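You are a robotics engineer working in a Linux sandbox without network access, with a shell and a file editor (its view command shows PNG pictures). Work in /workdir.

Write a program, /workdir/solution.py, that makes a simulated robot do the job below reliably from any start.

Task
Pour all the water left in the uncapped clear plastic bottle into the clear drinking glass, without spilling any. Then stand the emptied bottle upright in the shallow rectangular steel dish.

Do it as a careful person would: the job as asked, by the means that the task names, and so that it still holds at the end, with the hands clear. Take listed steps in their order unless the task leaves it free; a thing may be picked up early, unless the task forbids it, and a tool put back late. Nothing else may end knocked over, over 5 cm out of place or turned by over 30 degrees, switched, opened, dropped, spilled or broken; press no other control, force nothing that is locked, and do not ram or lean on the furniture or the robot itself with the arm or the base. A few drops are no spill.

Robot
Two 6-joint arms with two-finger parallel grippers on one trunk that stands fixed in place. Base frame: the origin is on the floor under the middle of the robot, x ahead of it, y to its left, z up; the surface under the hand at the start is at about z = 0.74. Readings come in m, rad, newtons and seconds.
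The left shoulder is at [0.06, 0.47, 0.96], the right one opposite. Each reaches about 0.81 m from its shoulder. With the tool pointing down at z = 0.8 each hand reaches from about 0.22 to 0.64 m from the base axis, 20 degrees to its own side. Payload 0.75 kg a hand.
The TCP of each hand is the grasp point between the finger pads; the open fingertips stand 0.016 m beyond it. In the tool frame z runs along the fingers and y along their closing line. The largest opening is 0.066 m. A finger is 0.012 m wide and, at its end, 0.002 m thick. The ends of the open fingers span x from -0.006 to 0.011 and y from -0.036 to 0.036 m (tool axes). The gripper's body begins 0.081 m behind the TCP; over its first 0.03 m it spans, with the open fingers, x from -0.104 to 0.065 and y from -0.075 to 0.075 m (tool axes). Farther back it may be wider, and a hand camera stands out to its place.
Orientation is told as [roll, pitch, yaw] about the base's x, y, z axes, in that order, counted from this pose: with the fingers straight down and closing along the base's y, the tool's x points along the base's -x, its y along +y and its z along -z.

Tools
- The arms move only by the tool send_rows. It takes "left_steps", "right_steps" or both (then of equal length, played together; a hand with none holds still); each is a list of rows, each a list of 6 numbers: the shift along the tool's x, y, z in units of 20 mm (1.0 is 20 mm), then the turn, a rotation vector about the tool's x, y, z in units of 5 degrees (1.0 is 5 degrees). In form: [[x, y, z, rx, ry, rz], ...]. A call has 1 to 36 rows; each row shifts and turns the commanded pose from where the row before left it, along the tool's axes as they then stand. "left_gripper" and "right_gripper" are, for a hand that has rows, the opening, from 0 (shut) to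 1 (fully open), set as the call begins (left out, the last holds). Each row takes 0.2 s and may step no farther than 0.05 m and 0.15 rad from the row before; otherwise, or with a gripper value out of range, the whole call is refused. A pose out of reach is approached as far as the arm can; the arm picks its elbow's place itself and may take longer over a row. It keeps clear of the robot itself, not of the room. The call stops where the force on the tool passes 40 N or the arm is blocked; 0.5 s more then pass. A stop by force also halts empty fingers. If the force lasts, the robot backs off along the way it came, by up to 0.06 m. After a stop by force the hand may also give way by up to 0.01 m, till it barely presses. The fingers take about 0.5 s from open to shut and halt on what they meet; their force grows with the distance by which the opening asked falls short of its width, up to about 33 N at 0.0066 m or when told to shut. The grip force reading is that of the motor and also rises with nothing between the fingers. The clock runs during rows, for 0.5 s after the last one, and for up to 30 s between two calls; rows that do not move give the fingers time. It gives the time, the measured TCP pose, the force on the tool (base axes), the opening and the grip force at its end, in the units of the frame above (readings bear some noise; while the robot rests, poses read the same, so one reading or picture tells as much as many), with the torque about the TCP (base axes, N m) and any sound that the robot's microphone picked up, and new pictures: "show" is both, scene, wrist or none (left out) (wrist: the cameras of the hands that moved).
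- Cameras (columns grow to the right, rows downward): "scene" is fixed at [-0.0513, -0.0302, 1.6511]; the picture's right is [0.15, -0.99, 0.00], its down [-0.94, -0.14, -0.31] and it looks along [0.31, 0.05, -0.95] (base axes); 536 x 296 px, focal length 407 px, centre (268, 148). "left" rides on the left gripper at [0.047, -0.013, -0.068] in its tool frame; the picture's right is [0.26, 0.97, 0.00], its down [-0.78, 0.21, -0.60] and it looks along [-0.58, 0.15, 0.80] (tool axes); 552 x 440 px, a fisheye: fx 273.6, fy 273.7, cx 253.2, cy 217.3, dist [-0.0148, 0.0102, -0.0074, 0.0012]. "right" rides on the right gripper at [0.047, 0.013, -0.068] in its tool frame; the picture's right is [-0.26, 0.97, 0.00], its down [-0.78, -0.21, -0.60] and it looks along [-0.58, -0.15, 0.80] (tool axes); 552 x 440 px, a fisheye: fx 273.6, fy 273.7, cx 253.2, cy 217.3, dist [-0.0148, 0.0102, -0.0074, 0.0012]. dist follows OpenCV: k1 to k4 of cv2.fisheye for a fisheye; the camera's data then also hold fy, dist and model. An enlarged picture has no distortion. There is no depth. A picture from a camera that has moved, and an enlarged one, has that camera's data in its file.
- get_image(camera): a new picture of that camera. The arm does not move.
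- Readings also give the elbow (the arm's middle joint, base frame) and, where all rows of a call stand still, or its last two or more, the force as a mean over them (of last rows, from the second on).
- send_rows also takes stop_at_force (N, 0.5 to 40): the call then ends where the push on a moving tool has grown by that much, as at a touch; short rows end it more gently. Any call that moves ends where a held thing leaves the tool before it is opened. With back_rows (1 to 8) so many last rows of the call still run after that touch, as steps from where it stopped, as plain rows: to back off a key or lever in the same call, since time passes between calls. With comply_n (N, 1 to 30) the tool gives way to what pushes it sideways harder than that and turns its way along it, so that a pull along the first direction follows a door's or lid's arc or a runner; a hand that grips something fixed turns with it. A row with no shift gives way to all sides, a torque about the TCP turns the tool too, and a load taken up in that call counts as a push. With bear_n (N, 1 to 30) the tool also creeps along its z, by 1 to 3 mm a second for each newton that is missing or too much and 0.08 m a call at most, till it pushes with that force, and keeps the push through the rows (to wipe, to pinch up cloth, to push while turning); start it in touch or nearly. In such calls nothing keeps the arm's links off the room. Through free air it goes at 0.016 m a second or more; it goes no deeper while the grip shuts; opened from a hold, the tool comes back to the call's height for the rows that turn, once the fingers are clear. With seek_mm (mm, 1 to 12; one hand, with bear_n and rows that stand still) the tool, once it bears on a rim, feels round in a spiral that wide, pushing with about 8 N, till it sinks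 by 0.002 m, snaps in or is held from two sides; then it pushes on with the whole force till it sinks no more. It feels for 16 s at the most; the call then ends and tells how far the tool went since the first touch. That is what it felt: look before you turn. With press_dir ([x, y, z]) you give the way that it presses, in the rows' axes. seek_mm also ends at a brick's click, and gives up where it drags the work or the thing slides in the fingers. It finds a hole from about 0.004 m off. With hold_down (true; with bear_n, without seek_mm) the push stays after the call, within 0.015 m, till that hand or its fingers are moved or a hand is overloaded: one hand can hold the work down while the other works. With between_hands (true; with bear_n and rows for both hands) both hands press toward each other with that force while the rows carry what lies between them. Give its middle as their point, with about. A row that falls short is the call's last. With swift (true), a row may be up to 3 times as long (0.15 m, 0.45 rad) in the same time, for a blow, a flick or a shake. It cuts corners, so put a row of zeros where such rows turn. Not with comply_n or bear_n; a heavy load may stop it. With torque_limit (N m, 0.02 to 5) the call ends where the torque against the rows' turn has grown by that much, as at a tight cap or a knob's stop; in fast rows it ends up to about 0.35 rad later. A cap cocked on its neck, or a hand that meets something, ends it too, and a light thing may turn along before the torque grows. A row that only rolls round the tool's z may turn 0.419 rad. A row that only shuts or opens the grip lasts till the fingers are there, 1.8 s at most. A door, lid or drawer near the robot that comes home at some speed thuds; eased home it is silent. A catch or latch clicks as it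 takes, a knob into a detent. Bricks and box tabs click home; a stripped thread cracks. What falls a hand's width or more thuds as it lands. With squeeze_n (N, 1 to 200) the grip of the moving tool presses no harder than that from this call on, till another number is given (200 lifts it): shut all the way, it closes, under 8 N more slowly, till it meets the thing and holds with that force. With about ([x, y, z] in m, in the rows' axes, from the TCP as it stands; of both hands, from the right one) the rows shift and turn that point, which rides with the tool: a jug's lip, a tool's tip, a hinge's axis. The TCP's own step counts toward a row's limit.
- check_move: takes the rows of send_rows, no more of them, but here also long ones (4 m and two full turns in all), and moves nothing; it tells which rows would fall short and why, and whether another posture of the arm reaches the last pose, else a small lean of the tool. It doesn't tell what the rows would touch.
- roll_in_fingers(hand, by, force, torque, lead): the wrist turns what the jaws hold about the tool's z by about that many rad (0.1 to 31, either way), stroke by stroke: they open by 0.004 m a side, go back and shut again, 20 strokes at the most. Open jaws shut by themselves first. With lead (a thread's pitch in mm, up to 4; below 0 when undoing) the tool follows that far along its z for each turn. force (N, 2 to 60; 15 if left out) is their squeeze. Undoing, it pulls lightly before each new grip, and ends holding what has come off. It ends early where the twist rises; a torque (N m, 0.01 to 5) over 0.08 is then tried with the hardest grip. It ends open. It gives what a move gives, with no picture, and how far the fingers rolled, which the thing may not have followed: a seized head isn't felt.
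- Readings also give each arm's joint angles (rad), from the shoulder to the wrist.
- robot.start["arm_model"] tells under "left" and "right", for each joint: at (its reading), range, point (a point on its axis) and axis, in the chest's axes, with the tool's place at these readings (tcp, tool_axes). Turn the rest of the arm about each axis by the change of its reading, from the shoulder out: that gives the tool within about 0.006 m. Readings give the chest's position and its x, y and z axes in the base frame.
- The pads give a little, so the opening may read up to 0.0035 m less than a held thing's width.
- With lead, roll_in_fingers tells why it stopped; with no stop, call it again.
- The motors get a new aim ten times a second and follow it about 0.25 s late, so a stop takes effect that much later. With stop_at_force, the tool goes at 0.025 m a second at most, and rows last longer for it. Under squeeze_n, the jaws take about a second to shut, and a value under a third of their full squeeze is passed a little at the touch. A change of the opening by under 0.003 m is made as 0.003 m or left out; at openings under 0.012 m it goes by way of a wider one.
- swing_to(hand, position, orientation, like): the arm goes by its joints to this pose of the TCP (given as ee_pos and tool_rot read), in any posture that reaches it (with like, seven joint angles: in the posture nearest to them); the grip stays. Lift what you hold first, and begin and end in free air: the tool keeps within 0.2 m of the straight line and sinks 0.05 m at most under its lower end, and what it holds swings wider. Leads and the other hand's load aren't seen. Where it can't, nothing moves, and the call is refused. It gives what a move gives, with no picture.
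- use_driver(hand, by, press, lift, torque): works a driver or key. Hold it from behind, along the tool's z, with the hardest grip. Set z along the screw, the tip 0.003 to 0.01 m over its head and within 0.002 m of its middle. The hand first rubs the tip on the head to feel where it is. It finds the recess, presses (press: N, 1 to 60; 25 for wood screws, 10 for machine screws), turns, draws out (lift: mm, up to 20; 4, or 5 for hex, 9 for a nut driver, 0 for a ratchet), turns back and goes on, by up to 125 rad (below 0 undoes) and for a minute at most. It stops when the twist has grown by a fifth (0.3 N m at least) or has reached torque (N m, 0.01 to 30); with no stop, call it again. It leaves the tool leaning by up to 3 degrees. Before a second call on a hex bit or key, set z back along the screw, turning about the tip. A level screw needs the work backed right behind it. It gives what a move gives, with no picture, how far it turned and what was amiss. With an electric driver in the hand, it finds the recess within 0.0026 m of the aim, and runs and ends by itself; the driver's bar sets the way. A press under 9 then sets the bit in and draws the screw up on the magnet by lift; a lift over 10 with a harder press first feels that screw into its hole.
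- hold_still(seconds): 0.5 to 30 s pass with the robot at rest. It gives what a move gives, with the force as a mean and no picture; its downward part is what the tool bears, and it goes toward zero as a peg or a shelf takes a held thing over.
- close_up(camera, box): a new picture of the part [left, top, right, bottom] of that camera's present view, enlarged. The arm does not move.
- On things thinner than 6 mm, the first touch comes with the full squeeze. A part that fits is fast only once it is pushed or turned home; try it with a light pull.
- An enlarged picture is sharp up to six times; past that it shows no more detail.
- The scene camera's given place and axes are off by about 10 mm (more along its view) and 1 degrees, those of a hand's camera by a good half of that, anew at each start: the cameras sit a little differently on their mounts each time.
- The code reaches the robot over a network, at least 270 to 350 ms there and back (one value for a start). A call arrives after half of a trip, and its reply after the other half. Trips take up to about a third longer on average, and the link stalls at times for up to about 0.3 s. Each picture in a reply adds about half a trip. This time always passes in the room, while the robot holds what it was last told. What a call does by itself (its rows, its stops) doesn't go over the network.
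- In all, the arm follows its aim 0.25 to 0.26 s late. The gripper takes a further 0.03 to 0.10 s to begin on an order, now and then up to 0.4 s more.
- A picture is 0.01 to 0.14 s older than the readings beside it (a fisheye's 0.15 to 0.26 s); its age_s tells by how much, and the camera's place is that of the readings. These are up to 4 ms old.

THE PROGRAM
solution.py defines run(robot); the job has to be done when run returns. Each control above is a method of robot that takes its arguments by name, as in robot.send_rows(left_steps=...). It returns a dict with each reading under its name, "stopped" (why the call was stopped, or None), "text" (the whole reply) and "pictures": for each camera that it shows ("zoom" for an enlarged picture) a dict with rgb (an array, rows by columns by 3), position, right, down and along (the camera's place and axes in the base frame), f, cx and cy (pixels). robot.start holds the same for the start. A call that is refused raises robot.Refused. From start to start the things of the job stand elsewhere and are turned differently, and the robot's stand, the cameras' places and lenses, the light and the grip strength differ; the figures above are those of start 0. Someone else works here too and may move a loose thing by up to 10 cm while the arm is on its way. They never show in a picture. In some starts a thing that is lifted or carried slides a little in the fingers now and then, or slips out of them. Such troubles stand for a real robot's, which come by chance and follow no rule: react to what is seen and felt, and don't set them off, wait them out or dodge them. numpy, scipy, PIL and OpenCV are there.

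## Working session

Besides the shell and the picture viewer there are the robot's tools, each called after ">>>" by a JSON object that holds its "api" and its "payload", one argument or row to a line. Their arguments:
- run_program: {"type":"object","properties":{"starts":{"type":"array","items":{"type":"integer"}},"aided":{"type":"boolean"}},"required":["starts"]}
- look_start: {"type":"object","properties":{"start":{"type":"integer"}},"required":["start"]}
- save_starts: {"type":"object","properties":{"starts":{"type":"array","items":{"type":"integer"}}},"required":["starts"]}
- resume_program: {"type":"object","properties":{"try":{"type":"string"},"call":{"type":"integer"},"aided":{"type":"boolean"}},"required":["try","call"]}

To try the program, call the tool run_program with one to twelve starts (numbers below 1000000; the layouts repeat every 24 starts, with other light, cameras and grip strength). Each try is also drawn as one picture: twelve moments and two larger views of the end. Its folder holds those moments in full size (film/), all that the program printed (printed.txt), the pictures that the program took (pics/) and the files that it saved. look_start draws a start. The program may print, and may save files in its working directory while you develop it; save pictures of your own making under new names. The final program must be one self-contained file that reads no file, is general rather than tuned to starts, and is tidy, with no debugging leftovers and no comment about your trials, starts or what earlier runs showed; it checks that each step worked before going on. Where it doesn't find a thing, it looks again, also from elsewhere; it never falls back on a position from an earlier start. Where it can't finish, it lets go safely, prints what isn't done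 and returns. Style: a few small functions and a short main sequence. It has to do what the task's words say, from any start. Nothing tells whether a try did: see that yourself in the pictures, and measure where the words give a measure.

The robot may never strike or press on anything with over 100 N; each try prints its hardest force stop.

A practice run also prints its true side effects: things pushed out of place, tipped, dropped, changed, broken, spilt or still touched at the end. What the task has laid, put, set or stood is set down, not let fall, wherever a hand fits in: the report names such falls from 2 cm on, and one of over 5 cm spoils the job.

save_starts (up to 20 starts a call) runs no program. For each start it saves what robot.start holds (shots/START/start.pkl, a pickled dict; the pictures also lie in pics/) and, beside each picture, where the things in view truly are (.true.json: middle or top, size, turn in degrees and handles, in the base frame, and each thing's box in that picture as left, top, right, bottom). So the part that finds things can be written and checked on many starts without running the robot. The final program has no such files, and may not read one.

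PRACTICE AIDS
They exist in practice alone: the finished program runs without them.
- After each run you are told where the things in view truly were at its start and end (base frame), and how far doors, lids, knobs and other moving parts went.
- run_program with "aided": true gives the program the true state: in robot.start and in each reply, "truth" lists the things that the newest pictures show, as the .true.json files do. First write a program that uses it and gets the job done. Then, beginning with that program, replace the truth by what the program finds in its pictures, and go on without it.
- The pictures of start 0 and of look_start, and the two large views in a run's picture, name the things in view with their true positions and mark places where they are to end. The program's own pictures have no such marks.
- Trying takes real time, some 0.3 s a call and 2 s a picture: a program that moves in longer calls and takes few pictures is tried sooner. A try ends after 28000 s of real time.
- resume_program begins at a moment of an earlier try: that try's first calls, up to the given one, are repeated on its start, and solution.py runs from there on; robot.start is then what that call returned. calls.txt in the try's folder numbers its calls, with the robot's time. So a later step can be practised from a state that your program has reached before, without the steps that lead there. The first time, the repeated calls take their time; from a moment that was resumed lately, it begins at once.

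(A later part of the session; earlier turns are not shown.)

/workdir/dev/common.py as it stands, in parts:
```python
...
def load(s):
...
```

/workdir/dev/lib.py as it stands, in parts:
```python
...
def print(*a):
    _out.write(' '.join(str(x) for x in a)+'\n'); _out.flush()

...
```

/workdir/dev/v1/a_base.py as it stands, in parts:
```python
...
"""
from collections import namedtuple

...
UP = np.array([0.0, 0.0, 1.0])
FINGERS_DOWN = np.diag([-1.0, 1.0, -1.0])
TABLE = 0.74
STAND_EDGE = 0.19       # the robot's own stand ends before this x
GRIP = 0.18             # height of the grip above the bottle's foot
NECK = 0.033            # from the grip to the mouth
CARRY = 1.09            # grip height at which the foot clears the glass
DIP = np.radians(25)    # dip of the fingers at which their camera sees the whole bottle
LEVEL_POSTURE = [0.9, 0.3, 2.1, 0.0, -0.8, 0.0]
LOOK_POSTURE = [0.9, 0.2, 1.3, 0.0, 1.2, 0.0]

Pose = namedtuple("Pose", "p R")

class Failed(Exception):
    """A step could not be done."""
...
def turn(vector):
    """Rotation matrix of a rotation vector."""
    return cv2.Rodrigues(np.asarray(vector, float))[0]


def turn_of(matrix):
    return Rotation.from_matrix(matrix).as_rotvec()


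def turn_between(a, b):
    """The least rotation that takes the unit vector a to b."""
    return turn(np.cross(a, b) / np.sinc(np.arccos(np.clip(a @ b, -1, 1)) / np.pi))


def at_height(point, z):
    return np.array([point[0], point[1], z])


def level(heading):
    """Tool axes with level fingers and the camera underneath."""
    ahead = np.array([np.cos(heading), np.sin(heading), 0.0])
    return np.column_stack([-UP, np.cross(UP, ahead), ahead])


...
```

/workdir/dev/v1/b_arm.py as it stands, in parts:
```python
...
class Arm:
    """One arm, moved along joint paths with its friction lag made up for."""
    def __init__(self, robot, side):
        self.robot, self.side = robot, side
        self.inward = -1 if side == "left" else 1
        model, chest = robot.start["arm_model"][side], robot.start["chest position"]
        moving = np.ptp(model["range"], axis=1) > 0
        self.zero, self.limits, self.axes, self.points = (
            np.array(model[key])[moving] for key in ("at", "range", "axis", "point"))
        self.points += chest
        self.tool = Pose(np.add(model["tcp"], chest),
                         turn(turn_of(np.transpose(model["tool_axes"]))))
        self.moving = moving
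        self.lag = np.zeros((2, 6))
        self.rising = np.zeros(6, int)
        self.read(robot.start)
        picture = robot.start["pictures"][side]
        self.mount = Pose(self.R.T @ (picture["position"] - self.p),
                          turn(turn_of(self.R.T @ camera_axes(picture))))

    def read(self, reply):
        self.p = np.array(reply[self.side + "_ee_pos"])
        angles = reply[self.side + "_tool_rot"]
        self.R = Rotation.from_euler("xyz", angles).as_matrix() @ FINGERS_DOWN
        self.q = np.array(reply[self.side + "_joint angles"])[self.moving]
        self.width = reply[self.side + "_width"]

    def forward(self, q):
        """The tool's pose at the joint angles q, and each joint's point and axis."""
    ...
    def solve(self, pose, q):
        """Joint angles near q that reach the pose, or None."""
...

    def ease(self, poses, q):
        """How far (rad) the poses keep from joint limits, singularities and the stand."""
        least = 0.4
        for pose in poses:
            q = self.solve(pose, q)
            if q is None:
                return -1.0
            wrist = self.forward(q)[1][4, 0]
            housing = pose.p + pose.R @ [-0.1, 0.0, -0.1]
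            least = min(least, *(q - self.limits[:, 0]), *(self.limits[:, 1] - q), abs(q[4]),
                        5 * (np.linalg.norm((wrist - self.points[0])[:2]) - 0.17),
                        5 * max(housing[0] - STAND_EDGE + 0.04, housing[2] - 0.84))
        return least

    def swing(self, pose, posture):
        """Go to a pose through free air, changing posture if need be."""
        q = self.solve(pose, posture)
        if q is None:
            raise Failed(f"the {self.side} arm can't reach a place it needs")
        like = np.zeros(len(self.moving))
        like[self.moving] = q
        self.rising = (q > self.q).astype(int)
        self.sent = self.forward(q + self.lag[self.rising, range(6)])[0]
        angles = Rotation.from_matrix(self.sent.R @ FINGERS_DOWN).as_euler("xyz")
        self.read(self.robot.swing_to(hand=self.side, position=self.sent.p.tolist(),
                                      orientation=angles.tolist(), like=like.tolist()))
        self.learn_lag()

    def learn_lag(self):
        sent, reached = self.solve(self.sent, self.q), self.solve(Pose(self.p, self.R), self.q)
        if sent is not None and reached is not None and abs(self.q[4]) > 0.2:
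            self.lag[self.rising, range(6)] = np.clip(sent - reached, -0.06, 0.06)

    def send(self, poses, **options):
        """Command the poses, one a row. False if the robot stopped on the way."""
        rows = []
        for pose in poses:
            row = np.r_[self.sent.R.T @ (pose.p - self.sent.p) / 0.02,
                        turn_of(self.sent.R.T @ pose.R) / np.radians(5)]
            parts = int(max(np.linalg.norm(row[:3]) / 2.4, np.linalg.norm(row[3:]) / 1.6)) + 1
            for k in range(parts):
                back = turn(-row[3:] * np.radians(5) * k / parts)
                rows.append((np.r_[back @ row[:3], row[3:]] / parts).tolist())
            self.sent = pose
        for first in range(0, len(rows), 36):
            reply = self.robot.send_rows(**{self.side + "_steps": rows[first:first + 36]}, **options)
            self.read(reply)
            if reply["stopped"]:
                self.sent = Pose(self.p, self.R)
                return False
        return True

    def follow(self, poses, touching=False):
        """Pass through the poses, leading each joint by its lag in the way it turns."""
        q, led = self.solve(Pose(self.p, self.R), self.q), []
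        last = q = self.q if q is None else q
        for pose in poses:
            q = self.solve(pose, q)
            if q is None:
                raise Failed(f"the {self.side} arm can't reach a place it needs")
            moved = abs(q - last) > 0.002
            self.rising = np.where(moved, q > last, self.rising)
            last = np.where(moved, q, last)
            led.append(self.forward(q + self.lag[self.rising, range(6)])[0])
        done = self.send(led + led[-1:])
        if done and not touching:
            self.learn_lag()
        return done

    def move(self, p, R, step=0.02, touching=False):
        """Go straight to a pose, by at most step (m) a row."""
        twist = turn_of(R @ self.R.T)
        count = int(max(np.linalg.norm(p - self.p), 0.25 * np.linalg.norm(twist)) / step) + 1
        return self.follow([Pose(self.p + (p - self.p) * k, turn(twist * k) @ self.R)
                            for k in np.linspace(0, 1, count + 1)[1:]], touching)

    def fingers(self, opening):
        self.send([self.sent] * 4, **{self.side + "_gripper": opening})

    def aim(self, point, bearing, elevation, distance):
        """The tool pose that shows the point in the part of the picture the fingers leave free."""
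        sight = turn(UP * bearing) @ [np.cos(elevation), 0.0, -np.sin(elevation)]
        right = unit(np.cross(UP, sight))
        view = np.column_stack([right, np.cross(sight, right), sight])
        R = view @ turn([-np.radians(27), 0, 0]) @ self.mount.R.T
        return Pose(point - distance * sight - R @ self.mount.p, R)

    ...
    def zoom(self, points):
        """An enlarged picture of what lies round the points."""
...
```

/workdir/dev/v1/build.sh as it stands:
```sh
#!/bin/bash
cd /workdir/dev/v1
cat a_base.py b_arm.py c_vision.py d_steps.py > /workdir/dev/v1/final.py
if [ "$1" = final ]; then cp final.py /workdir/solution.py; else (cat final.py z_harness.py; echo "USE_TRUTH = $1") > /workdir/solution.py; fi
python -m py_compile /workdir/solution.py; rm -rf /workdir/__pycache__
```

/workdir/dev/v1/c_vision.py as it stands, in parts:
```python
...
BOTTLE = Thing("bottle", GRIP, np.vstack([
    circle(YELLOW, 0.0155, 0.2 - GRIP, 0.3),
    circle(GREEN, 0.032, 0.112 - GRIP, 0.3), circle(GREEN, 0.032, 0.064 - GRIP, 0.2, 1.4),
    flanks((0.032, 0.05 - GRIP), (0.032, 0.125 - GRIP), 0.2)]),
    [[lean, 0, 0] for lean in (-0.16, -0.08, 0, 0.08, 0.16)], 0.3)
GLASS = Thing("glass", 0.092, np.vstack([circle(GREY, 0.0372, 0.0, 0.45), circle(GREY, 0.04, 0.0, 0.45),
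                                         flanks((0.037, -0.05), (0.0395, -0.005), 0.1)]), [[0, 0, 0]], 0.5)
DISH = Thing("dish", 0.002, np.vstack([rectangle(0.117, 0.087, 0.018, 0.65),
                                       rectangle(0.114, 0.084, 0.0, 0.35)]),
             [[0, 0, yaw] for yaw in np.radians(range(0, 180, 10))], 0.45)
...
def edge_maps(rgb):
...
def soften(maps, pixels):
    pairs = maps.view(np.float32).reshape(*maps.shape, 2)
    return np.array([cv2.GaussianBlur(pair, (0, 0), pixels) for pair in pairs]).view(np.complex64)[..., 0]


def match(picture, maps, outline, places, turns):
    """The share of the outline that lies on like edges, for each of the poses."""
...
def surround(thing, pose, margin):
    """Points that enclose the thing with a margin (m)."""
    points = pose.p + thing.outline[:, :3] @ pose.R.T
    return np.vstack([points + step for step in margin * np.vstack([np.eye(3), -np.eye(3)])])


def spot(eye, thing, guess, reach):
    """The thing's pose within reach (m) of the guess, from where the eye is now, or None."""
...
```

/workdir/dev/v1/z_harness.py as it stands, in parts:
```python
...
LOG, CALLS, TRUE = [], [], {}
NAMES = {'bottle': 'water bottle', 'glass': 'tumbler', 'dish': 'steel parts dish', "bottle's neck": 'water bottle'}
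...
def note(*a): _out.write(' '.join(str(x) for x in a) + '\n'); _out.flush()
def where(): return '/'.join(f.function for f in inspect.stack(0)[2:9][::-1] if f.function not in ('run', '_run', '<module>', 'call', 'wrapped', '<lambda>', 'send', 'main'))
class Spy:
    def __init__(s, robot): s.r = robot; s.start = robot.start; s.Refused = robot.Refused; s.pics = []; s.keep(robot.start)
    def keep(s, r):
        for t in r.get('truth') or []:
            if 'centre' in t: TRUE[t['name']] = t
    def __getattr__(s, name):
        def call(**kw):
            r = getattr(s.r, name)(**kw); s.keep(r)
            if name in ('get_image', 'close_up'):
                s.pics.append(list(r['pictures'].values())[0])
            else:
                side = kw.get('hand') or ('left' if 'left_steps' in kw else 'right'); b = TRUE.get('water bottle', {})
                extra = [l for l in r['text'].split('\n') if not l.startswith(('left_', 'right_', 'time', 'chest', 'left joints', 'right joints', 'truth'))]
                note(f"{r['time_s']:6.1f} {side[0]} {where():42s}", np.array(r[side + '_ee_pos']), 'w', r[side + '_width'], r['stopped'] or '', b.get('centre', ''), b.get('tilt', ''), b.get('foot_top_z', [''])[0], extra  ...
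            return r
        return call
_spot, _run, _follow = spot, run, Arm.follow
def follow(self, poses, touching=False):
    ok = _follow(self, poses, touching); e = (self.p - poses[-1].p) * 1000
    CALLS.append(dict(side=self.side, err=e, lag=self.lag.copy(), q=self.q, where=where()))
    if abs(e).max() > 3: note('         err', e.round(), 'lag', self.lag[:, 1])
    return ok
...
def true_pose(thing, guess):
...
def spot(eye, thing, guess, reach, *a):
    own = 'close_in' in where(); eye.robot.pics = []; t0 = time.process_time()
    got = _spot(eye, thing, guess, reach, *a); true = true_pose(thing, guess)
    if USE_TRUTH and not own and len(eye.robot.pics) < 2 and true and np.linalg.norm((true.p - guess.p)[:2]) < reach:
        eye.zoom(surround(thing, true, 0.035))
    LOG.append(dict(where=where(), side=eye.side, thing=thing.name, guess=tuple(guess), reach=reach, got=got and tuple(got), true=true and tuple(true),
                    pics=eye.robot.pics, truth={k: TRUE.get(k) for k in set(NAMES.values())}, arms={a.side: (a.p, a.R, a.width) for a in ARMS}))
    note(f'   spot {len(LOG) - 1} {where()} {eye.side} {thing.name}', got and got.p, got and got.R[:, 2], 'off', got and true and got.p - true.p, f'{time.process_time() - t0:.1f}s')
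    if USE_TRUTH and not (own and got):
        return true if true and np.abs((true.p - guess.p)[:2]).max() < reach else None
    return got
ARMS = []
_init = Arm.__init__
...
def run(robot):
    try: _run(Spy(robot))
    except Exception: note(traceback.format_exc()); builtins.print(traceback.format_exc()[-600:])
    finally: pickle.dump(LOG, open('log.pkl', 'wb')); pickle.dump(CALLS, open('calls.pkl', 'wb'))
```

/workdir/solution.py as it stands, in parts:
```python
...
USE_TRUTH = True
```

View /workdir/dev/w.png

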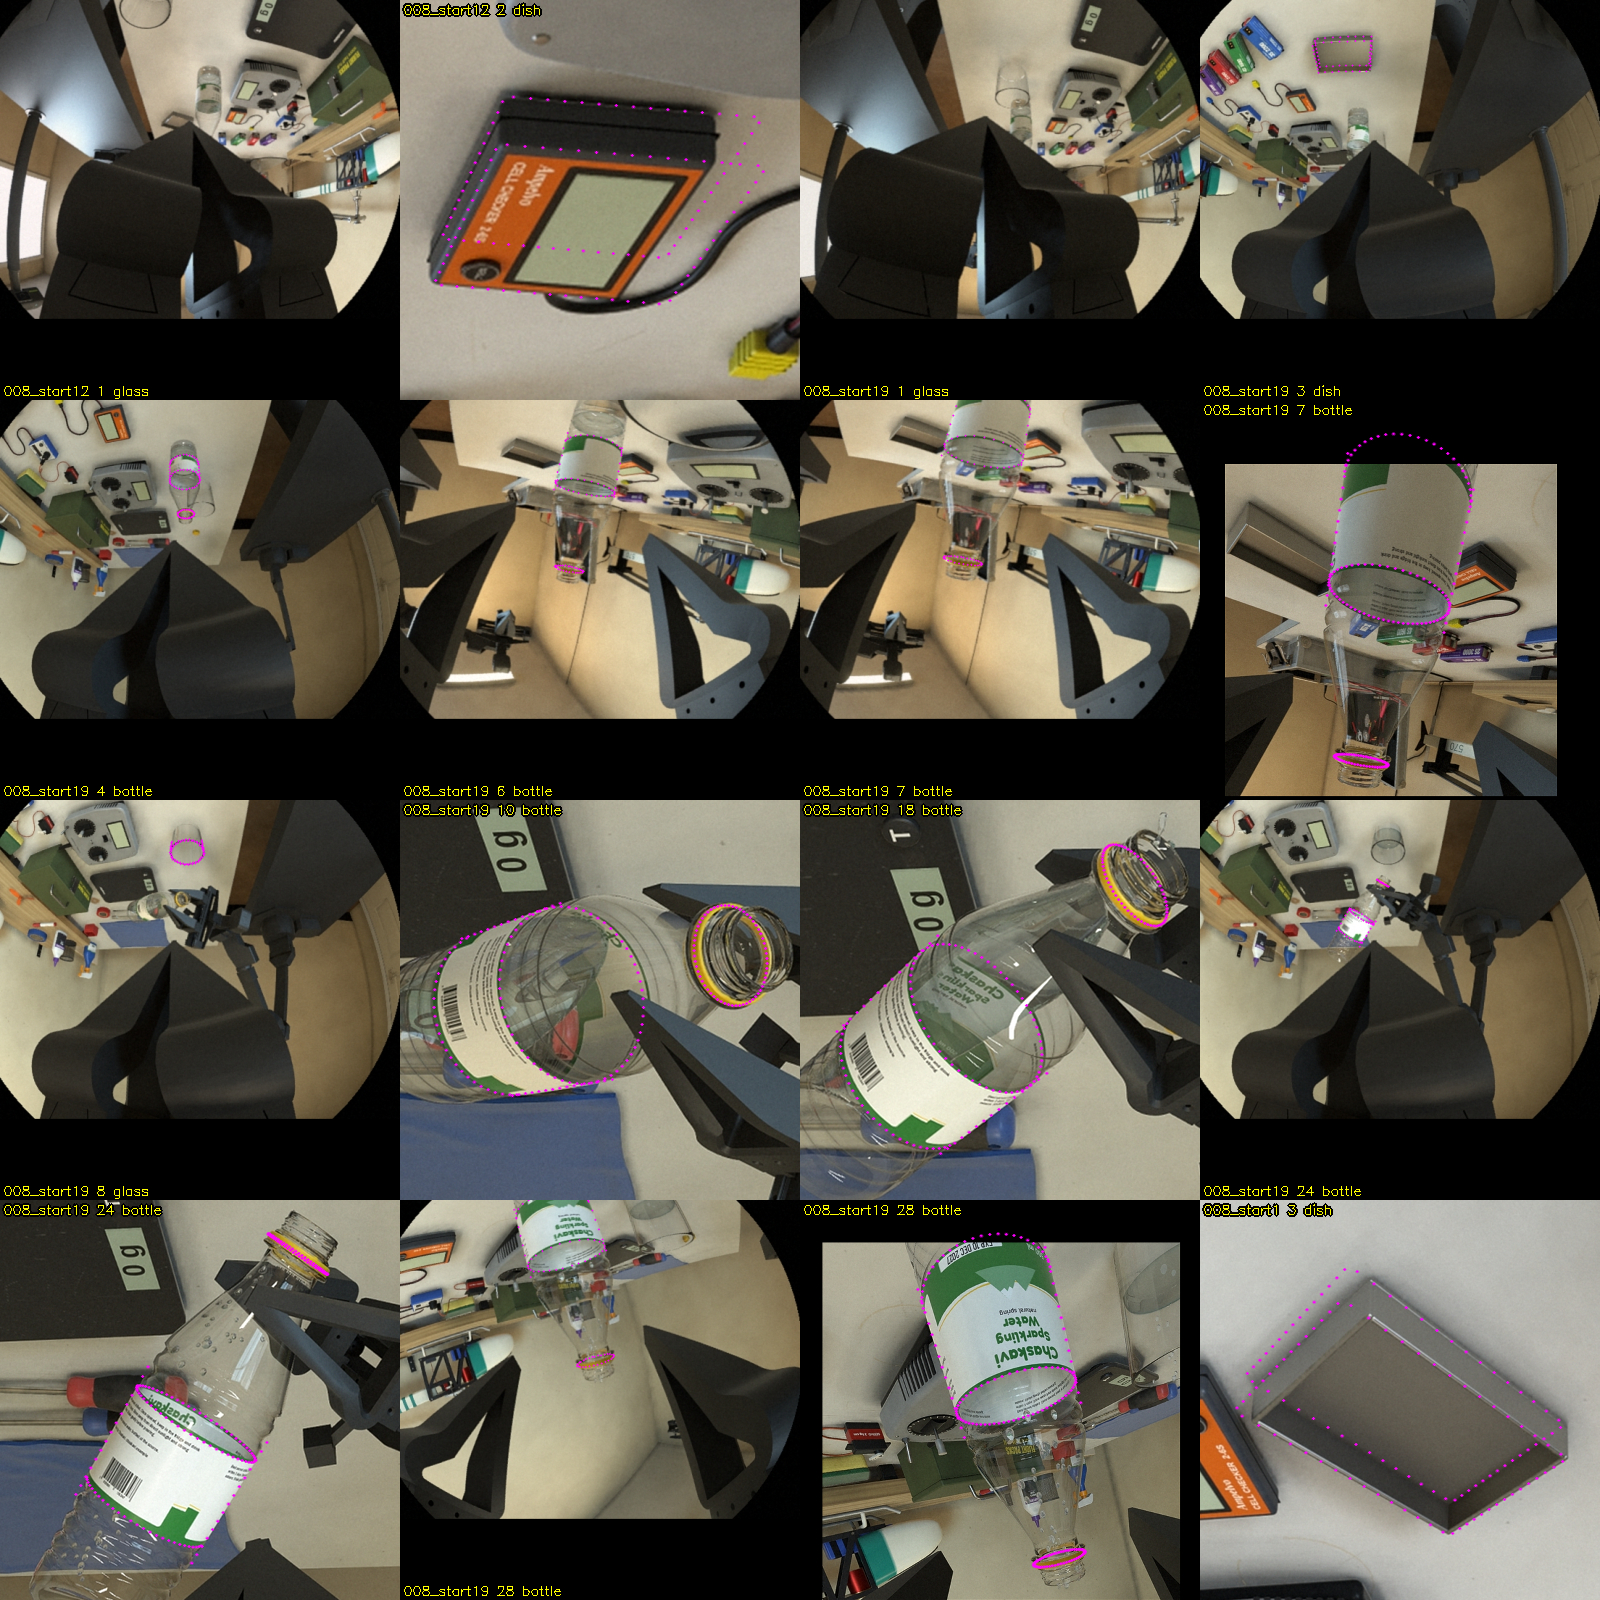

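```bash
cd /workdir/dev/v1 && python - <<'EOF'
s=open('a_base.py').read()
s=s.replace("LOOK_POSTURE = [0.9, 0.2, 1.3, 0.0, 1.2, 0.0]\n","LOOK_POSTURE = [0.9, 0.2, 1.3, 0.0, 1.2, 0.0]\nPARK_POSTURE = np.array([0.1, -0.2, 1.7, 0.0, 0.5, 0.0])\n")
s=s.replace('''def level(heading):''','''def apart(a, b):
    """Distance between two places, seen from above."""
    return np.linalg.norm((a - b)[:2])


def level(heading):''')
open('a_base.py','w').write(s)
s=open('b_arm.py').read()
s=s.replace('''        self.read(robot.start)
''','''        self.read(robot.start)
        self.sent = Pose(self.p, self.R)
        self.picked_at = None
''')
a=s.index('    def swing('); b=s.index('    def learn_lag')
s=s[:a]+'''    def swing(self, q):
        """Go to the joint angles q through free air; by way of parking if the wrist bends over."""
        if q[4] * self.q[4] < 0 and q is not PARK_POSTURE:
            self.park()
        like = np.zeros(len(self.moving))
        like[self.moving] = q
        rising = (q > self.q).astype(int)
        pose = self.forward(q + self.lag[rising, range(6)])[0]
        angles = Rotation.from_matrix(pose.R @ FINGERS_DOWN).as_euler("xyz")
        self.read(self.robot.swing_to(hand=self.side, position=pose.p.tolist(),
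                                      orientation=angles.tolist(), like=like.tolist()))
        self.sent, self.rising = pose, rising
        self.learn_lag()

    def park(self):
        if abs(self.q - PARK_POSTURE).max() > 0.1:
            self.swing(PARK_POSTURE)

'''+s[b:]
s=s.replace('''    def ease(self''','''    def joints_for(self, pose, q):
        q = self.solve(pose, q)
        if q is None:
            raise Failed(f"the {self.side} arm can't reach a place that it needs")
        return q

    def ease(self''')
a=s.index('        for first in range'); b=s.index('    def move(')
s=s[:a]+'''        for first in range(0, len(rows), 36):
            reply = self.robot.send_rows(**{self.side + "_steps": rows[first:first + 36]}, **options)
            self.read(reply)
            if reply["stopped"]:
                self.sent = Pose(self.p, self.R)
                if "left the tool" not in reply["stopped"]:
                    raise Failed(f"the {self.side} arm was stopped: {reply['stopped']}")
                return False
        return True

    def lead(self, poses):
        """The poses to command: each joint is led by its lag in the way that it turns."""
        last = q = self.joints_for(Pose(self.p, self.R), self.q)
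        for pose in poses + poses[-1:]:
            q = self.joints_for(pose, q)
            moved = abs(q - last) > 0.004
            self.rising = np.where(moved, q > last, self.rising)
            last = np.where(moved, q, last)
            yield self.forward(q + self.lag[self.rising, range(6)])[0]

    def follow(self, poses):
        """Pass through the poses in free air, and make sure of the last one."""
        for path in (poses, poses[-1:]):
            if not self.send(list(self.lead(path))):
                return
            self.learn_lag()
            miss = np.linalg.norm(self.p - poses[-1].p)
            if miss < 0.006:
                return
        if miss > 0.025:
            raise Failed(f"the {self.side} arm did not get where it was sent")

'''+s[b:]
a=s.index('    def move('); b=s.index('    def aim(')
s=s[:a]+'''    def move(self, p, R, step=0.02):
        """Go straight to a pose, by at most step (m) a row."""
        twist = turn_of(R @ self.R.T)
        count = int(max(np.linalg.norm(p - self.p), 0.25 * np.linalg.norm(twist)) / step) + 1
        self.follow([Pose(self.p + (p - self.p) * k, turn(twist * k) @ self.R)
                     for k in np.linspace(0, 1, count + 1)[1:]])

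    def fingers(self, opening):
        self.send(list(self.lead([Pose(self.p, self.R)] * 3)), **{self.side + "_gripper": opening})

'''+s[b:]
open('b_arm.py','w').write(s)
s=open('c_vision.py').read()
s+='''def still_there(eye, thing, pose):
    picture = eye.zoom(surround(thing, pose, 0.01))
    maps = soften(edge_maps(picture["rgb"]), 1.5)
    return match(picture, maps, thing.outline, pose.p[None], pose.R[None])[0] > 0.5 * thing.least_match


'''
open('c_vision.py','w').write(s)
EOF
cat > d_steps.py <<'EOF'
# ---------------------------------------------------------------- looking

def standing(thing, place):
    return Pose(at_height(place, TABLE + thing.height), np.eye(3))


def watch(eye, point, steepest=44):
    """Take the eye to one place after another from where it sees the point from aside and above."""
    if eye.width > 0.01:
        eye.fingers(0)
    for elevation in range(steepest, 20, -6):
        for bearing in (90, 70, 110, 50):
            distance = 0.44 + 0.004 * abs(elevation - 44)
            view = eye.aim(point, eye.inward * np.radians(bearing), np.radians(elevation), distance)
            if view.p[0] > STAND_EDGE + 0.05 and eye.ease([view], LOOK_POSTURE) > 0.1:
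                try:
                    eye.swing(eye.joints_for(view, LOOK_POSTURE))
                except eye.robot.Refused:
                    continue
                yield


def find(eye, thing, places, height, skip=0):
    """Look for a thing round the place where it was, from several sides if need be."""
    for _ in islice(watch(eye, at_height(places[thing.name], height)), skip, skip + 5):
        pose = spot(eye, thing, standing(thing, places[thing.name]), 0.15)
        if pose:
            places[thing.name] = pose.p
            return pose
    raise Failed(f"the {thing.name} was not found again")


def survey(arms):
    """Where the bottle, the glass and the dish stand, by name."""
    places = {}
    for x, y, elevation in ((0.35, 0.2, 56), (0.35, 0.03, 50), (0.35, 0.35, 56), (0.45, 0.1, 44), (0.3, -0.1, 44)):
        for eye in arms:
            middle = np.array([x, -eye.inward * y, 0.8])
            next(watch(eye, middle, elevation), None)
            for thing in (BOTTLE, GLASS, DISH):
                pose = thing.name not in places and spot(eye, thing, standing(thing, middle), 0.24)
                if pose:
                    places[thing.name] = pose.p
            eye.park()
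            if len(places) == 3:
                return places
    raise Failed(f"only these were found: {sorted(places)}")


def measure(hand, eye, target):
    """See the held bottle against the pose of a standing thing.

    Returns that thing's place in terms of the hand's readings and the
    bottle's true axis, or None if the bottle is not seen.
    """
    bottle = spot(eye, BOTTLE, Pose(hand.p, hand.R @ turn([0, -np.pi / 2, 0])), 0.07)
    if bottle is None:
        return None
    to_level = turn_between(target.R[:, 2], UP)
    return hand.p - to_level @ (bottle.p - target.p), to_level @ bottle.R[:, 2]


# ---------------------------------------------------------------- planning

def behind(place, R, distance, dip=0.0):
    """The pose that far behind the place, with the fingers dipped (rad) from the level axes R."""
    return Pose(place - distance * R[:, 2], R @ turn([0, dip, 0]))


def pour_pose(hand, rim, R, tilt, droop=0.0):
    """The hand's pose that has the mouth over the glass with the bottle tilted so far (degrees)."""
    cos, sin, out = np.cos(np.radians(tilt)), np.sin(np.radians(tilt)), -hand.inward * R[:, 1]
    p = rim + 0.015 * out + (0.065 + 0.26 * max(cos, 0)) * UP - NECK * (cos * UP - sin * out)
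    return Pose(at_height(p, min(p[2], CARRY)), turn(np.cross(out, UP) * np.radians(tilt + droop)) @ R)


def key_poses(hand, thing, place, R):
    """Poses that the hand must reach to do its work at the thing with the level axes R."""
    high, low = at_height(place, CARRY), at_height(place, TABLE + GRIP)
    if thing is BOTTLE:
        return [behind(high, R, 0.13), behind(low, R, 0.13, DIP), behind(low, R, 0.07, DIP),
                Pose(low, R), Pose(high, R)]
    if thing is GLASS:
        return [pour_pose(hand, standing(GLASS, place).p, R, tilt) for tilt in (0, 50, 90, 120, 145)]
    return [Pose(high, R), Pose(low, R), behind(low, R, 0.06), behind(high, R, 0.06)]


def plan(hand, thing, places):
    """The level tool axes that suit the work at the thing best, and the arm's ease with them."""
    place = places[thing.name]
    x, y = (place - hand.points[0])[:2]
    options = [level(np.arctan2(y, x) + hand.inward * angle) for angle in np.radians(range(0, 91, 10))]
    eases = [hand.ease(key_poses(hand, thing, place, R), LEVEL_POSTURE) for R in options]
    best = np.argmax(eases - 0.003 * np.arange(len(options)))
    return options[best], eases[best]


def roles(arms, places):
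    """The arms as (hand, eye): the hand is the one that reaches more of the job with ease."""
    def merit(arm):
        pick, tip, put = (plan(arm, thing, places)[1] for thing in (BOTTLE, GLASS, DISH))
        return min(pick, tip, 0.1), min(pick, tip, put)
    return sorted(arms, key=merit, reverse=True)


# ---------------------------------------------------------------- handling

def holding(hand):
    return 0.012 < hand.width < 0.06


def firm(hand):
    """Whether the fingers still sit on the bottle's taper and not up on its neck."""
    return 0.028 < hand.width < 0.046


def close_in(hand, place, R):
    """Bring the open fingers round the bottle, guided by the hand's own camera."""
    bottle = standing(BOTTLE, place)
    for distance, reach in ((0.13, 0.11), (0.07, 0.02)):
        hand.move(*behind(bottle.p, R, distance, DIP))
        bottle = spot(hand, BOTTLE, bottle, reach)
        if bottle is None:
            return False
    R = turn_between(UP, bottle.R[:, 2]) @ R
    hand.move(*behind(bottle.p, R, 0.05))
    hand.move(*behind(bottle.p, R, -0.004), 0.01)
    return True


def clasp(hand):
    """Shut the fingers at the height where the taper has the right width."""
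    place, R = hand.p, hand.R
    hand.fingers(0)
    for _ in range(2):
        if not holding(hand) or 0.034 < hand.width < 0.042:
            break
        place = place + UP * np.clip((hand.width - 0.038) / 0.62, -0.016, 0.016)
        hand.fingers(1)
        hand.move(place, R, 0.005)
        hand.fingers(0)
    return firm(hand)


def touch_down(hand):
    """Lower the bottle in small steps until the hand no longer follows."""
    start = Pose(hand.p, hand.R)
    for z in np.arange(hand.p[2] - 0.006, TABLE + GRIP - 0.06, -0.006):
        before = hand.p[2]
        hand.send(list(hand.lead([Pose(at_height(start.p, z), start.R)])))
        if not holding(hand) or (hand.p[2] > z + 0.007 and hand.p[2] > before - 0.003):
            return


def let_go(hand):
    """Open, draw back and rise."""
    place, R = hand.p, hand.R
    hand.fingers(1)
    hand.move(place - 0.06 * R[:, 2], R, 0.01)
    hand.move(at_height(hand.p, CARRY), level(np.arctan2(R[1, 2], R[0, 2])))


def pick_up(hand, eye, places):
    """Take the bottle and lift it; grip anew if it slides on the way up."""
    for _ in range(10):
        bottle = find(eye, BOTTLE, places, 0.85)
        R = plan(hand, BOTTLE, places)[0]
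        hand.swing(hand.joints_for(behind(at_height(bottle.p, CARRY), R, 0.13), LEVEL_POSTURE))
        hand.fingers(1)
        if not still_there(eye, BOTTLE, bottle):
            continue
        if close_in(hand, bottle.p, R) and clasp(hand):
            hand.picked_at = Pose(hand.p, hand.R)
            for z in (hand.p[2] + 0.04, CARRY):
                if firm(hand):
                    hand.move(at_height(hand.p, z), hand.picked_at.R, 0.012)
            if firm(hand):
                return
            put_back(hand)
        else:
            let_go(hand)
    raise Failed("the bottle could not be held")


def put_back(hand):
    """Stand the bottle where it was taken from."""
    place, R = hand.picked_at
    if apart(hand.p, place) > 0.02:
        hand.move(at_height(place, CARRY), R)
    if hand.p[2] > place[2] + 0.05:
        hand.move(place + 0.045 * UP, R, 0.015)
    touch_down(hand)
    let_go(hand)


def bring_over(hand, eye, thing, places, attempt):
    """Carry the bottle to above the thing. Returns its pose, or None if it has been moved."""
    place = places[thing.name]
    eye.park()
    hand.move(at_height(place, CARRY), plan(hand, thing, places)[0])
    pose = find(eye, thing, places, 0.9 if thing is GLASS else 0.84, attempt % 2)
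    return pose if apart(pose.p, place) < 0.06 else None


# ---------------------------------------------------------------- the job

def tip_out(hand, eye, glass, R):
    """Tilt the bottle stage by stage with its mouth kept over the glass, then right it again."""
    rim, out = standing(GLASS, hand.p).p, -hand.inward * R[:, 1]
    tilt, droop, stages = 0, 0.0, [68, 84, 96, 108, 120, 132]

    def tip(goal, rate):
        hand.move(*pour_pose(hand, rim, R, tilt, droop), 0.01)
        angles = np.linspace(tilt, goal, int(abs(goal - tilt) / rate) + 2)
        hand.follow([pour_pose(hand, rim, R, angle, droop) for angle in angles])
        return goal

    for _ in range(12):
        tilt = tip(stages[0], 4 if tilt < 68 else 0.8 if 80 < tilt < 110 else 1.5)
        if not (holding(hand) and still_there(eye, GLASS, glass)):
            break
        seen = measure(hand, eye, glass)
        if seen:
            miss, (rim, axis) = np.linalg.norm(seen[0] - rim), seen
            short = tilt - np.degrees(np.arctan2(-axis @ out, axis[2]))
            droop = np.clip(droop + short, -10, 15)
            if miss > 0.01 and tilt == 68 or short > 5 and tilt == 132:
                continue
        elif tilt == 68:
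            break
        stages.pop(0)
        if not stages:
            hand.robot.hold_still(seconds=2)
            break
    tip(0, 4)
    return not stages


def pour(hand, eye, places):
    for attempt in range(8):
        if not holding(hand):
            pick_up(hand, eye, places)
        glass = bring_over(hand, eye, GLASS, places, attempt)
        if holding(hand) and not firm(hand) and attempt < 3:
            eye.park()
            put_back(hand)
        elif glass and holding(hand) and tip_out(hand, eye, glass, level(np.arctan2(hand.R[1, 2], hand.R[0, 2]))):
            return
    raise Failed("the bottle could not be kept over the glass")


def rests_in(dish, bottle):
    """Whether the bottle stands upright on the floor of the dish."""
    foot = dish.R.T @ (bottle.p - GRIP * bottle.R[:, 2] - dish.p)
    return (abs(foot) < [0.03, 0.016, 0.01]).all() and bottle.R[:, 2] @ dish.R[:, 2] > np.cos(np.radians(7))


def lower_into(hand, eye, dish):
    """Steer the bottle upright over the middle of the dish and set it on the floor."""
    floor, R = standing(DISH, hand.p).p, hand.R
    for gap in (0.09, 0.035, 0.035, 0.035, 0.035):
        hand.move(floor + (GRIP + gap) * UP, R, 0.012)
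        seen = holding(hand) and still_there(eye, DISH, dish) and measure(hand, eye, dish)
        if not seen:
            return False
        floor, axis = seen
        R = turn_between(axis, UP) @ hand.R
        if gap < 0.05 and apart(hand.p - GRIP * axis, floor) < 0.004 and axis[2] > np.cos(np.radians(3)):
            break
    hand.move(floor + (GRIP + 0.01) * UP, R, 0.006)
    touch_down(hand)
    bottle = spot(eye, BOTTLE, standing(BOTTLE, dish.p), 0.03)
    return bool(bottle) and rests_in(dish, bottle)


def stand_in_dish(hand, eye, places):
    for attempt in range(6):
        if plan(hand, DISH, places)[1] < min(0.12, plan(eye, DISH, places)[1]):
            if holding(hand):
                eye.park()
                put_back(hand)
            hand, eye = eye, hand
        if not holding(hand):
            pick_up(hand, eye, places)
        dish = bring_over(hand, eye, DISH, places, attempt)
        if dish and holding(hand) and lower_into(hand, eye, dish):
            let_go(hand)
            places["bottle"] = dish.p
            bottle = spot(eye, BOTTLE, standing(BOTTLE, dish.p), 0.05)
            if bottle and rests_in(dish, bottle) and still_there(eye, DISH, dish):
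                return
        hand.move(at_height(hand.p, CARRY), hand.R)
    raise Failed("the bottle could not be stood in the dish")


def run(robot):
    arms = [Arm(robot, "left"), Arm(robot, "right")]
    places = survey(arms)
    hand, eye = roles(arms, places)
    pour(hand, eye, places)
    stand_in_dish(hand, eye, places)
EOF
sed -i 's/^from collections import namedtuple/from collections import namedtuple\nfrom itertools import islice/' a_base.py
python - <<'EOF'
s=open('/workdir/dev/v1/z_harness.py').read()
a=s.index('def where'); b=s.index('class Spy')
s=s[:a]+'''def where():
    names = [f.function for f in inspect.stack(0)[1:][::-1]]
    names = names[len(names) - names[::-1].index('run'):]
    return '/'.join(n for n in names if n not in ('call', 'send', 'follow', 'spot', 'move', 'still_there', '<lambda>'))
'''+s[b:]
s=s.replace('''def follow(self, poses, touching=False):
    ok = _follow(self, poses, touching);''','''def follow(self, poses):
    ok = _follow(self, poses);''').replace("if abs(e).max() > 3:","if abs(e).max() > 4:")
a=s.index("    if USE_TRUTH and not (own and got):"); b=s.index("ARMS = []")
s=s[:a]+'''    if USE_TRUTH and 'survey' in where():
        return got if got and true and apart(got.p, true.p) < 0.06 else None
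    if USE_TRUTH and not (own and got):
        return true if true and np.abs((true.p - guess.p)[:2]).max() < reach else None
    return got
_still = still_there
def still_there(eye, thing, pose):
    eye.robot.pics = []; got = _still(eye, thing, pose); true = true_pose(thing, pose)
    LOG.append(dict(where=where(), side=eye.side, thing=thing.name, guess=tuple(pose), reach=0, got=tuple(pose), true=true and tuple(true), still=got,
                    pics=eye.robot.pics, truth={k: TRUE.get(k) for k in set(NAMES.values())}, arms={a.side: (a.p, a.R, a.width) for a in ARMS}))
    if not got and not USE_TRUTH: note(f'   still {len(LOG) - 1} {where()} {thing.name} NOT THERE')
    return apart(true.p, pose.p) < 0.015 if USE_TRUTH else got
'''+s[b:]
s=s.replace("{where():42s}","{where():38s}").replace("builtins.print(traceback.format_exc()[-600:])","builtins.print(traceback.format_exc()[-150:])")
open('/workdir/dev/v1/z_harness.py','w').write(s)
EOF
cat > plan2.py <<'EOF'
from vis import *
exec(open('d_steps.py').read())
np.set_printoptions(precision=2,suppress=True,linewidth=220)
class Rb:
    class Refused(Exception): pass
for s in range(24):
    d,th=load(s); r=Rb(); r.start=d; L,Rt=Arm(r,'left'),Arm(r,'right')
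    pl={t.name:np.array(th[NAMES[t.name]]['centre']) for t in (BOTTLE,GLASS,DISH)}
    h,e=roles([L,Rt],pl)
    if s==0: print(L.forward(PARK_POSTURE)[0],Rt.forward(PARK_POSTURE)[0].p)
    R=plan(h,BOTTLE,pl)[0]; q1=h.solve(behind(at_height(pl['bottle'],CARRY),R,0.13),LEVEL_POSTURE)
    zmin=min(h.forward(PARK_POSTURE+(q1-PARK_POSTURE)*k)[0].p[2] for k in np.linspace(0,1,15))
    e.width=0; out=[]
    for n,z in (('bottle',0.85),('glass',0.9),('dish',0.84)):
        qs=[]; e.swing=lambda q:qs.append(q); list(watch(e,at_height(pl[n],z))); P=e.forward(qs[0])[0]
        zm=min(e.forward(PARK_POSTURE+(qs[0]-PARK_POSTURE)*k)[0].p[2] for k in np.linspace(0,1,15))
        out.append(f"{len(qs)} dip{np.degrees(-np.arcsin(P.R[2,2])):.0f} {P.p} {zm-P.p[2]:.2f}")
    print(s,h.side,np.array([plan(a,t,pl)[1] for a in (L,Rt) for t in (BOTTLE,GLASS,DISH)]),round(zmin,3),*out)
EOF
python plan2.py; ./build.sh True
```

```text
Pose(p=array([0.54, 0.42, 1.2 ]), R=array([[-0.41,  0.1 ,  0.91],
       [ 0.04,  1.  , -0.09],
       [-0.91, -0.  , -0.42]])) [ 0.54 -0.42  1.2 ]
0 right [0.27 0.4  0.4  0.4  0.33 0.32] 1.09 4 dip54 [0.31 0.29 1.13] -0.01 7 dip54 [0.38 0.37 1.18] -0.02 8 dip54 [0.26 0.13 1.12] 0.00
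1 left [ 0.27  0.3   0.31  0.4  -1.    0.4 ] 1.09 8 dip54 [ 0.29 -0.14  1.13] 0.00 4 dip48 [0.27 0.08 1.17] 0.00 9 dip54 [ 0.46 -0.35  1.12] -0.00
2 left [ 0.4   0.32  0.4   0.4  -1.    0.38] 1.09 8 dip54 [ 0.3  -0.19  1.13] 0.00 5 dip48 [0.28 0.07 1.17] 0.00 8 dip54 [ 0.28 -0.33  1.12] -0.00
3 left [ 0.4   0.3   0.4   0.37 -1.    0.39] 1.09 10 dip54 [ 0.41 -0.12  1.13] 0.00 6 dip54 [0.26 0.07 1.18] 0.00 8 dip54 [ 0.3  -0.33  1.12] -0.00
4 left [0.4  0.34 0.23 0.36 0.18 0.4 ] 1.09 8 dip54 [ 0.28 -0.3   1.13] -0.00 7 dip54 [ 0.33 -0.02  1.18] 0.00 8 dip54 [ 0.46 -0.38  1.12] -0.01
5 left [ 0.4   0.34  0.4   0.4  -1.    0.38] 1.09 10 dip53 [ 0.34 -0.17  1.13] -0.00 4 dip41 [0.41 0.04 1.15] 0.00 8 dip53 [ 0.29 -0.34  1.12] -0.00
6 left [0.4  0.37 0.23 0.4  0.34 0.14] 1.09 8 dip54 [ 0.3  -0.29  1.13] -0.00 7 dip54 [ 0.25 -0.16  1.18] -0.00 5 dip54 [ 0.26 -0.48  1.12] -0.02
7 left [0.35 0.4  0.34 0.4  0.12 0.4 ] 1.09 9 dip54 [ 0.33 -0.14  1.13] 0.00 10 dip54 [ 0.39 -0.06  1.18] 0.00 8 dip54 [ 0.45 -0.35  1.12] -0.00
8 left [0.4  0.4  0.31 0.35 0.22 0.4 ] 1.09 8 dip54 [ 0.25 -0.29  1.13] -0.00 9 dip54 [ 0.38 -0.05  1.18] 0.00 10 dip54 [ 0.42 -0.38  1.12] -0.01
9 left [0.4  0.4  0.4  0.4  0.37 0.29] 1.09 8 dip54 [ 0.27 -0.22  1.13] -0.00 9 dip54 [ 0.4  -0.13  1.18] -0.00 8 dip54 [ 0.28 -0.4   1.12] -0.01
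10 left [ 0.4   0.32  0.36  0.35 -1.    0.33] 1.09 11 dip54 [ 0.5  -0.19  1.13] 0.00 6 dip54 [0.26 0.05 1.18] 0.00 7 dip54 [ 0.34 -0.4   1.12] -0.01
11 left [0.4  0.4  0.38 0.4  0.24 0.4 ] 1.09 9 dip54 [ 0.34 -0.19  1.13] -0.00 9 dip54 [ 0.41 -0.07  1.18] 0.00 10 dip54 [ 0.43 -0.35  1.12] -0.01
12 left [ 0.4   0.1   0.26  0.4  -1.    0.28] 1.09 11 dip54 [ 0.4  -0.14  1.13] 0.00 4 dip48 [0.28 0.07 1.17] 0.00 6 dip54 [ 0.31 -0.45  1.12] -0.02
13 left [ 0.4   0.16  0.08  0.4  -1.    0.3 ] 1.09 12 dip54 [ 0.4  -0.19  1.13] -0.00 6 dip54 [0.26 0.06 1.18] 0.00 8 dip54 [ 0.37 -0.47  1.12] -0.02
14 left [0.4  0.28 0.4  0.4  0.22 0.38] 1.09 8 dip54 [ 0.3  -0.2   1.13] -0.00 4 dip54 [ 0.31 -0.04  1.18] -0.00 7 dip54 [ 0.34 -0.38  1.12] -0.01
15 left [0.4  0.4  0.33 0.4  0.3  0.3 ] 1.09 9 dip54 [ 0.37 -0.25  1.13] -0.00 8 dip54 [ 0.33 -0.06  1.18] -0.00 7 dip54 [ 0.32 -0.42  1.12] -0.01
16 left [ 0.4   0.34  0.34  0.4  -1.    0.29] 1.09 10 dip54 [ 0.34 -0.17  1.13] -0.00 5 dip48 [0.31 0.1  1.17] 0.00 7 dip54 [ 0.31 -0.43  1.12] -0.01
17 left [ 0.4   0.29  0.19  0.4  -1.    0.24] 1.09 8 dip54 [ 0.26 -0.2   1.13] 0.00 5 dip54 [0.25 0.07 1.18] -0.00 6 dip54 [ 0.3  -0.47  1.12] -0.02
18 left [ 0.4   0.24  0.27  0.4  -1.    0.27] 1.09 4 dip54 [ 0.32 -0.2   1.13] -0.01 4 dip48 [0.32 0.03 1.17] 0.00 6 dip54 [ 0.3  -0.45  1.12] -0.02
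19 right [ 0.4   0.4  -1.    0.4   0.3   0.35] 1.09 12 dip54 [0.43 0.23 1.13] -0.00 8 dip54 [0.39 0.38 1.18] -0.03 9 dip54 [ 0.35 -0.03  1.12] 0.00
20 left [0.24 0.26 0.21 0.4  0.19 0.31] 1.09 8 dip54 [ 0.29 -0.12  1.13] 0.00 7 dip54 [ 0.25 -0.01  1.18] 0.00 9 dip54 [ 0.36 -0.44  1.12] -0.01
21 left [ 0.4   0.31  0.15  0.4  -1.    0.28] 1.09 6 dip54 [ 0.24 -0.23  1.13] 0.00 6 dip54 [0.26 0.07 1.18] 0.00 6 dip54 [ 0.34 -0.47  1.12] -0.02
22 left [0.4  0.35 0.4  0.4  0.3  0.3 ] 1.09 9 dip54 [ 0.38 -0.26  1.13] -0.00 8 dip54 [ 0.29 -0.06  1.18] -0.00 8 dip54 [ 0.29 -0.39  1.12] -0.01
23 left [ 0.4   0.4   0.4   0.39 -1.    0.4 ] 1.09 10 dip54 [ 0.44 -0.15  1.13] 0.00 8 dip54 [0.34 0.04 1.18] 0.00 12 dip54 [ 0.42 -0.29  1.12] -0.00
```

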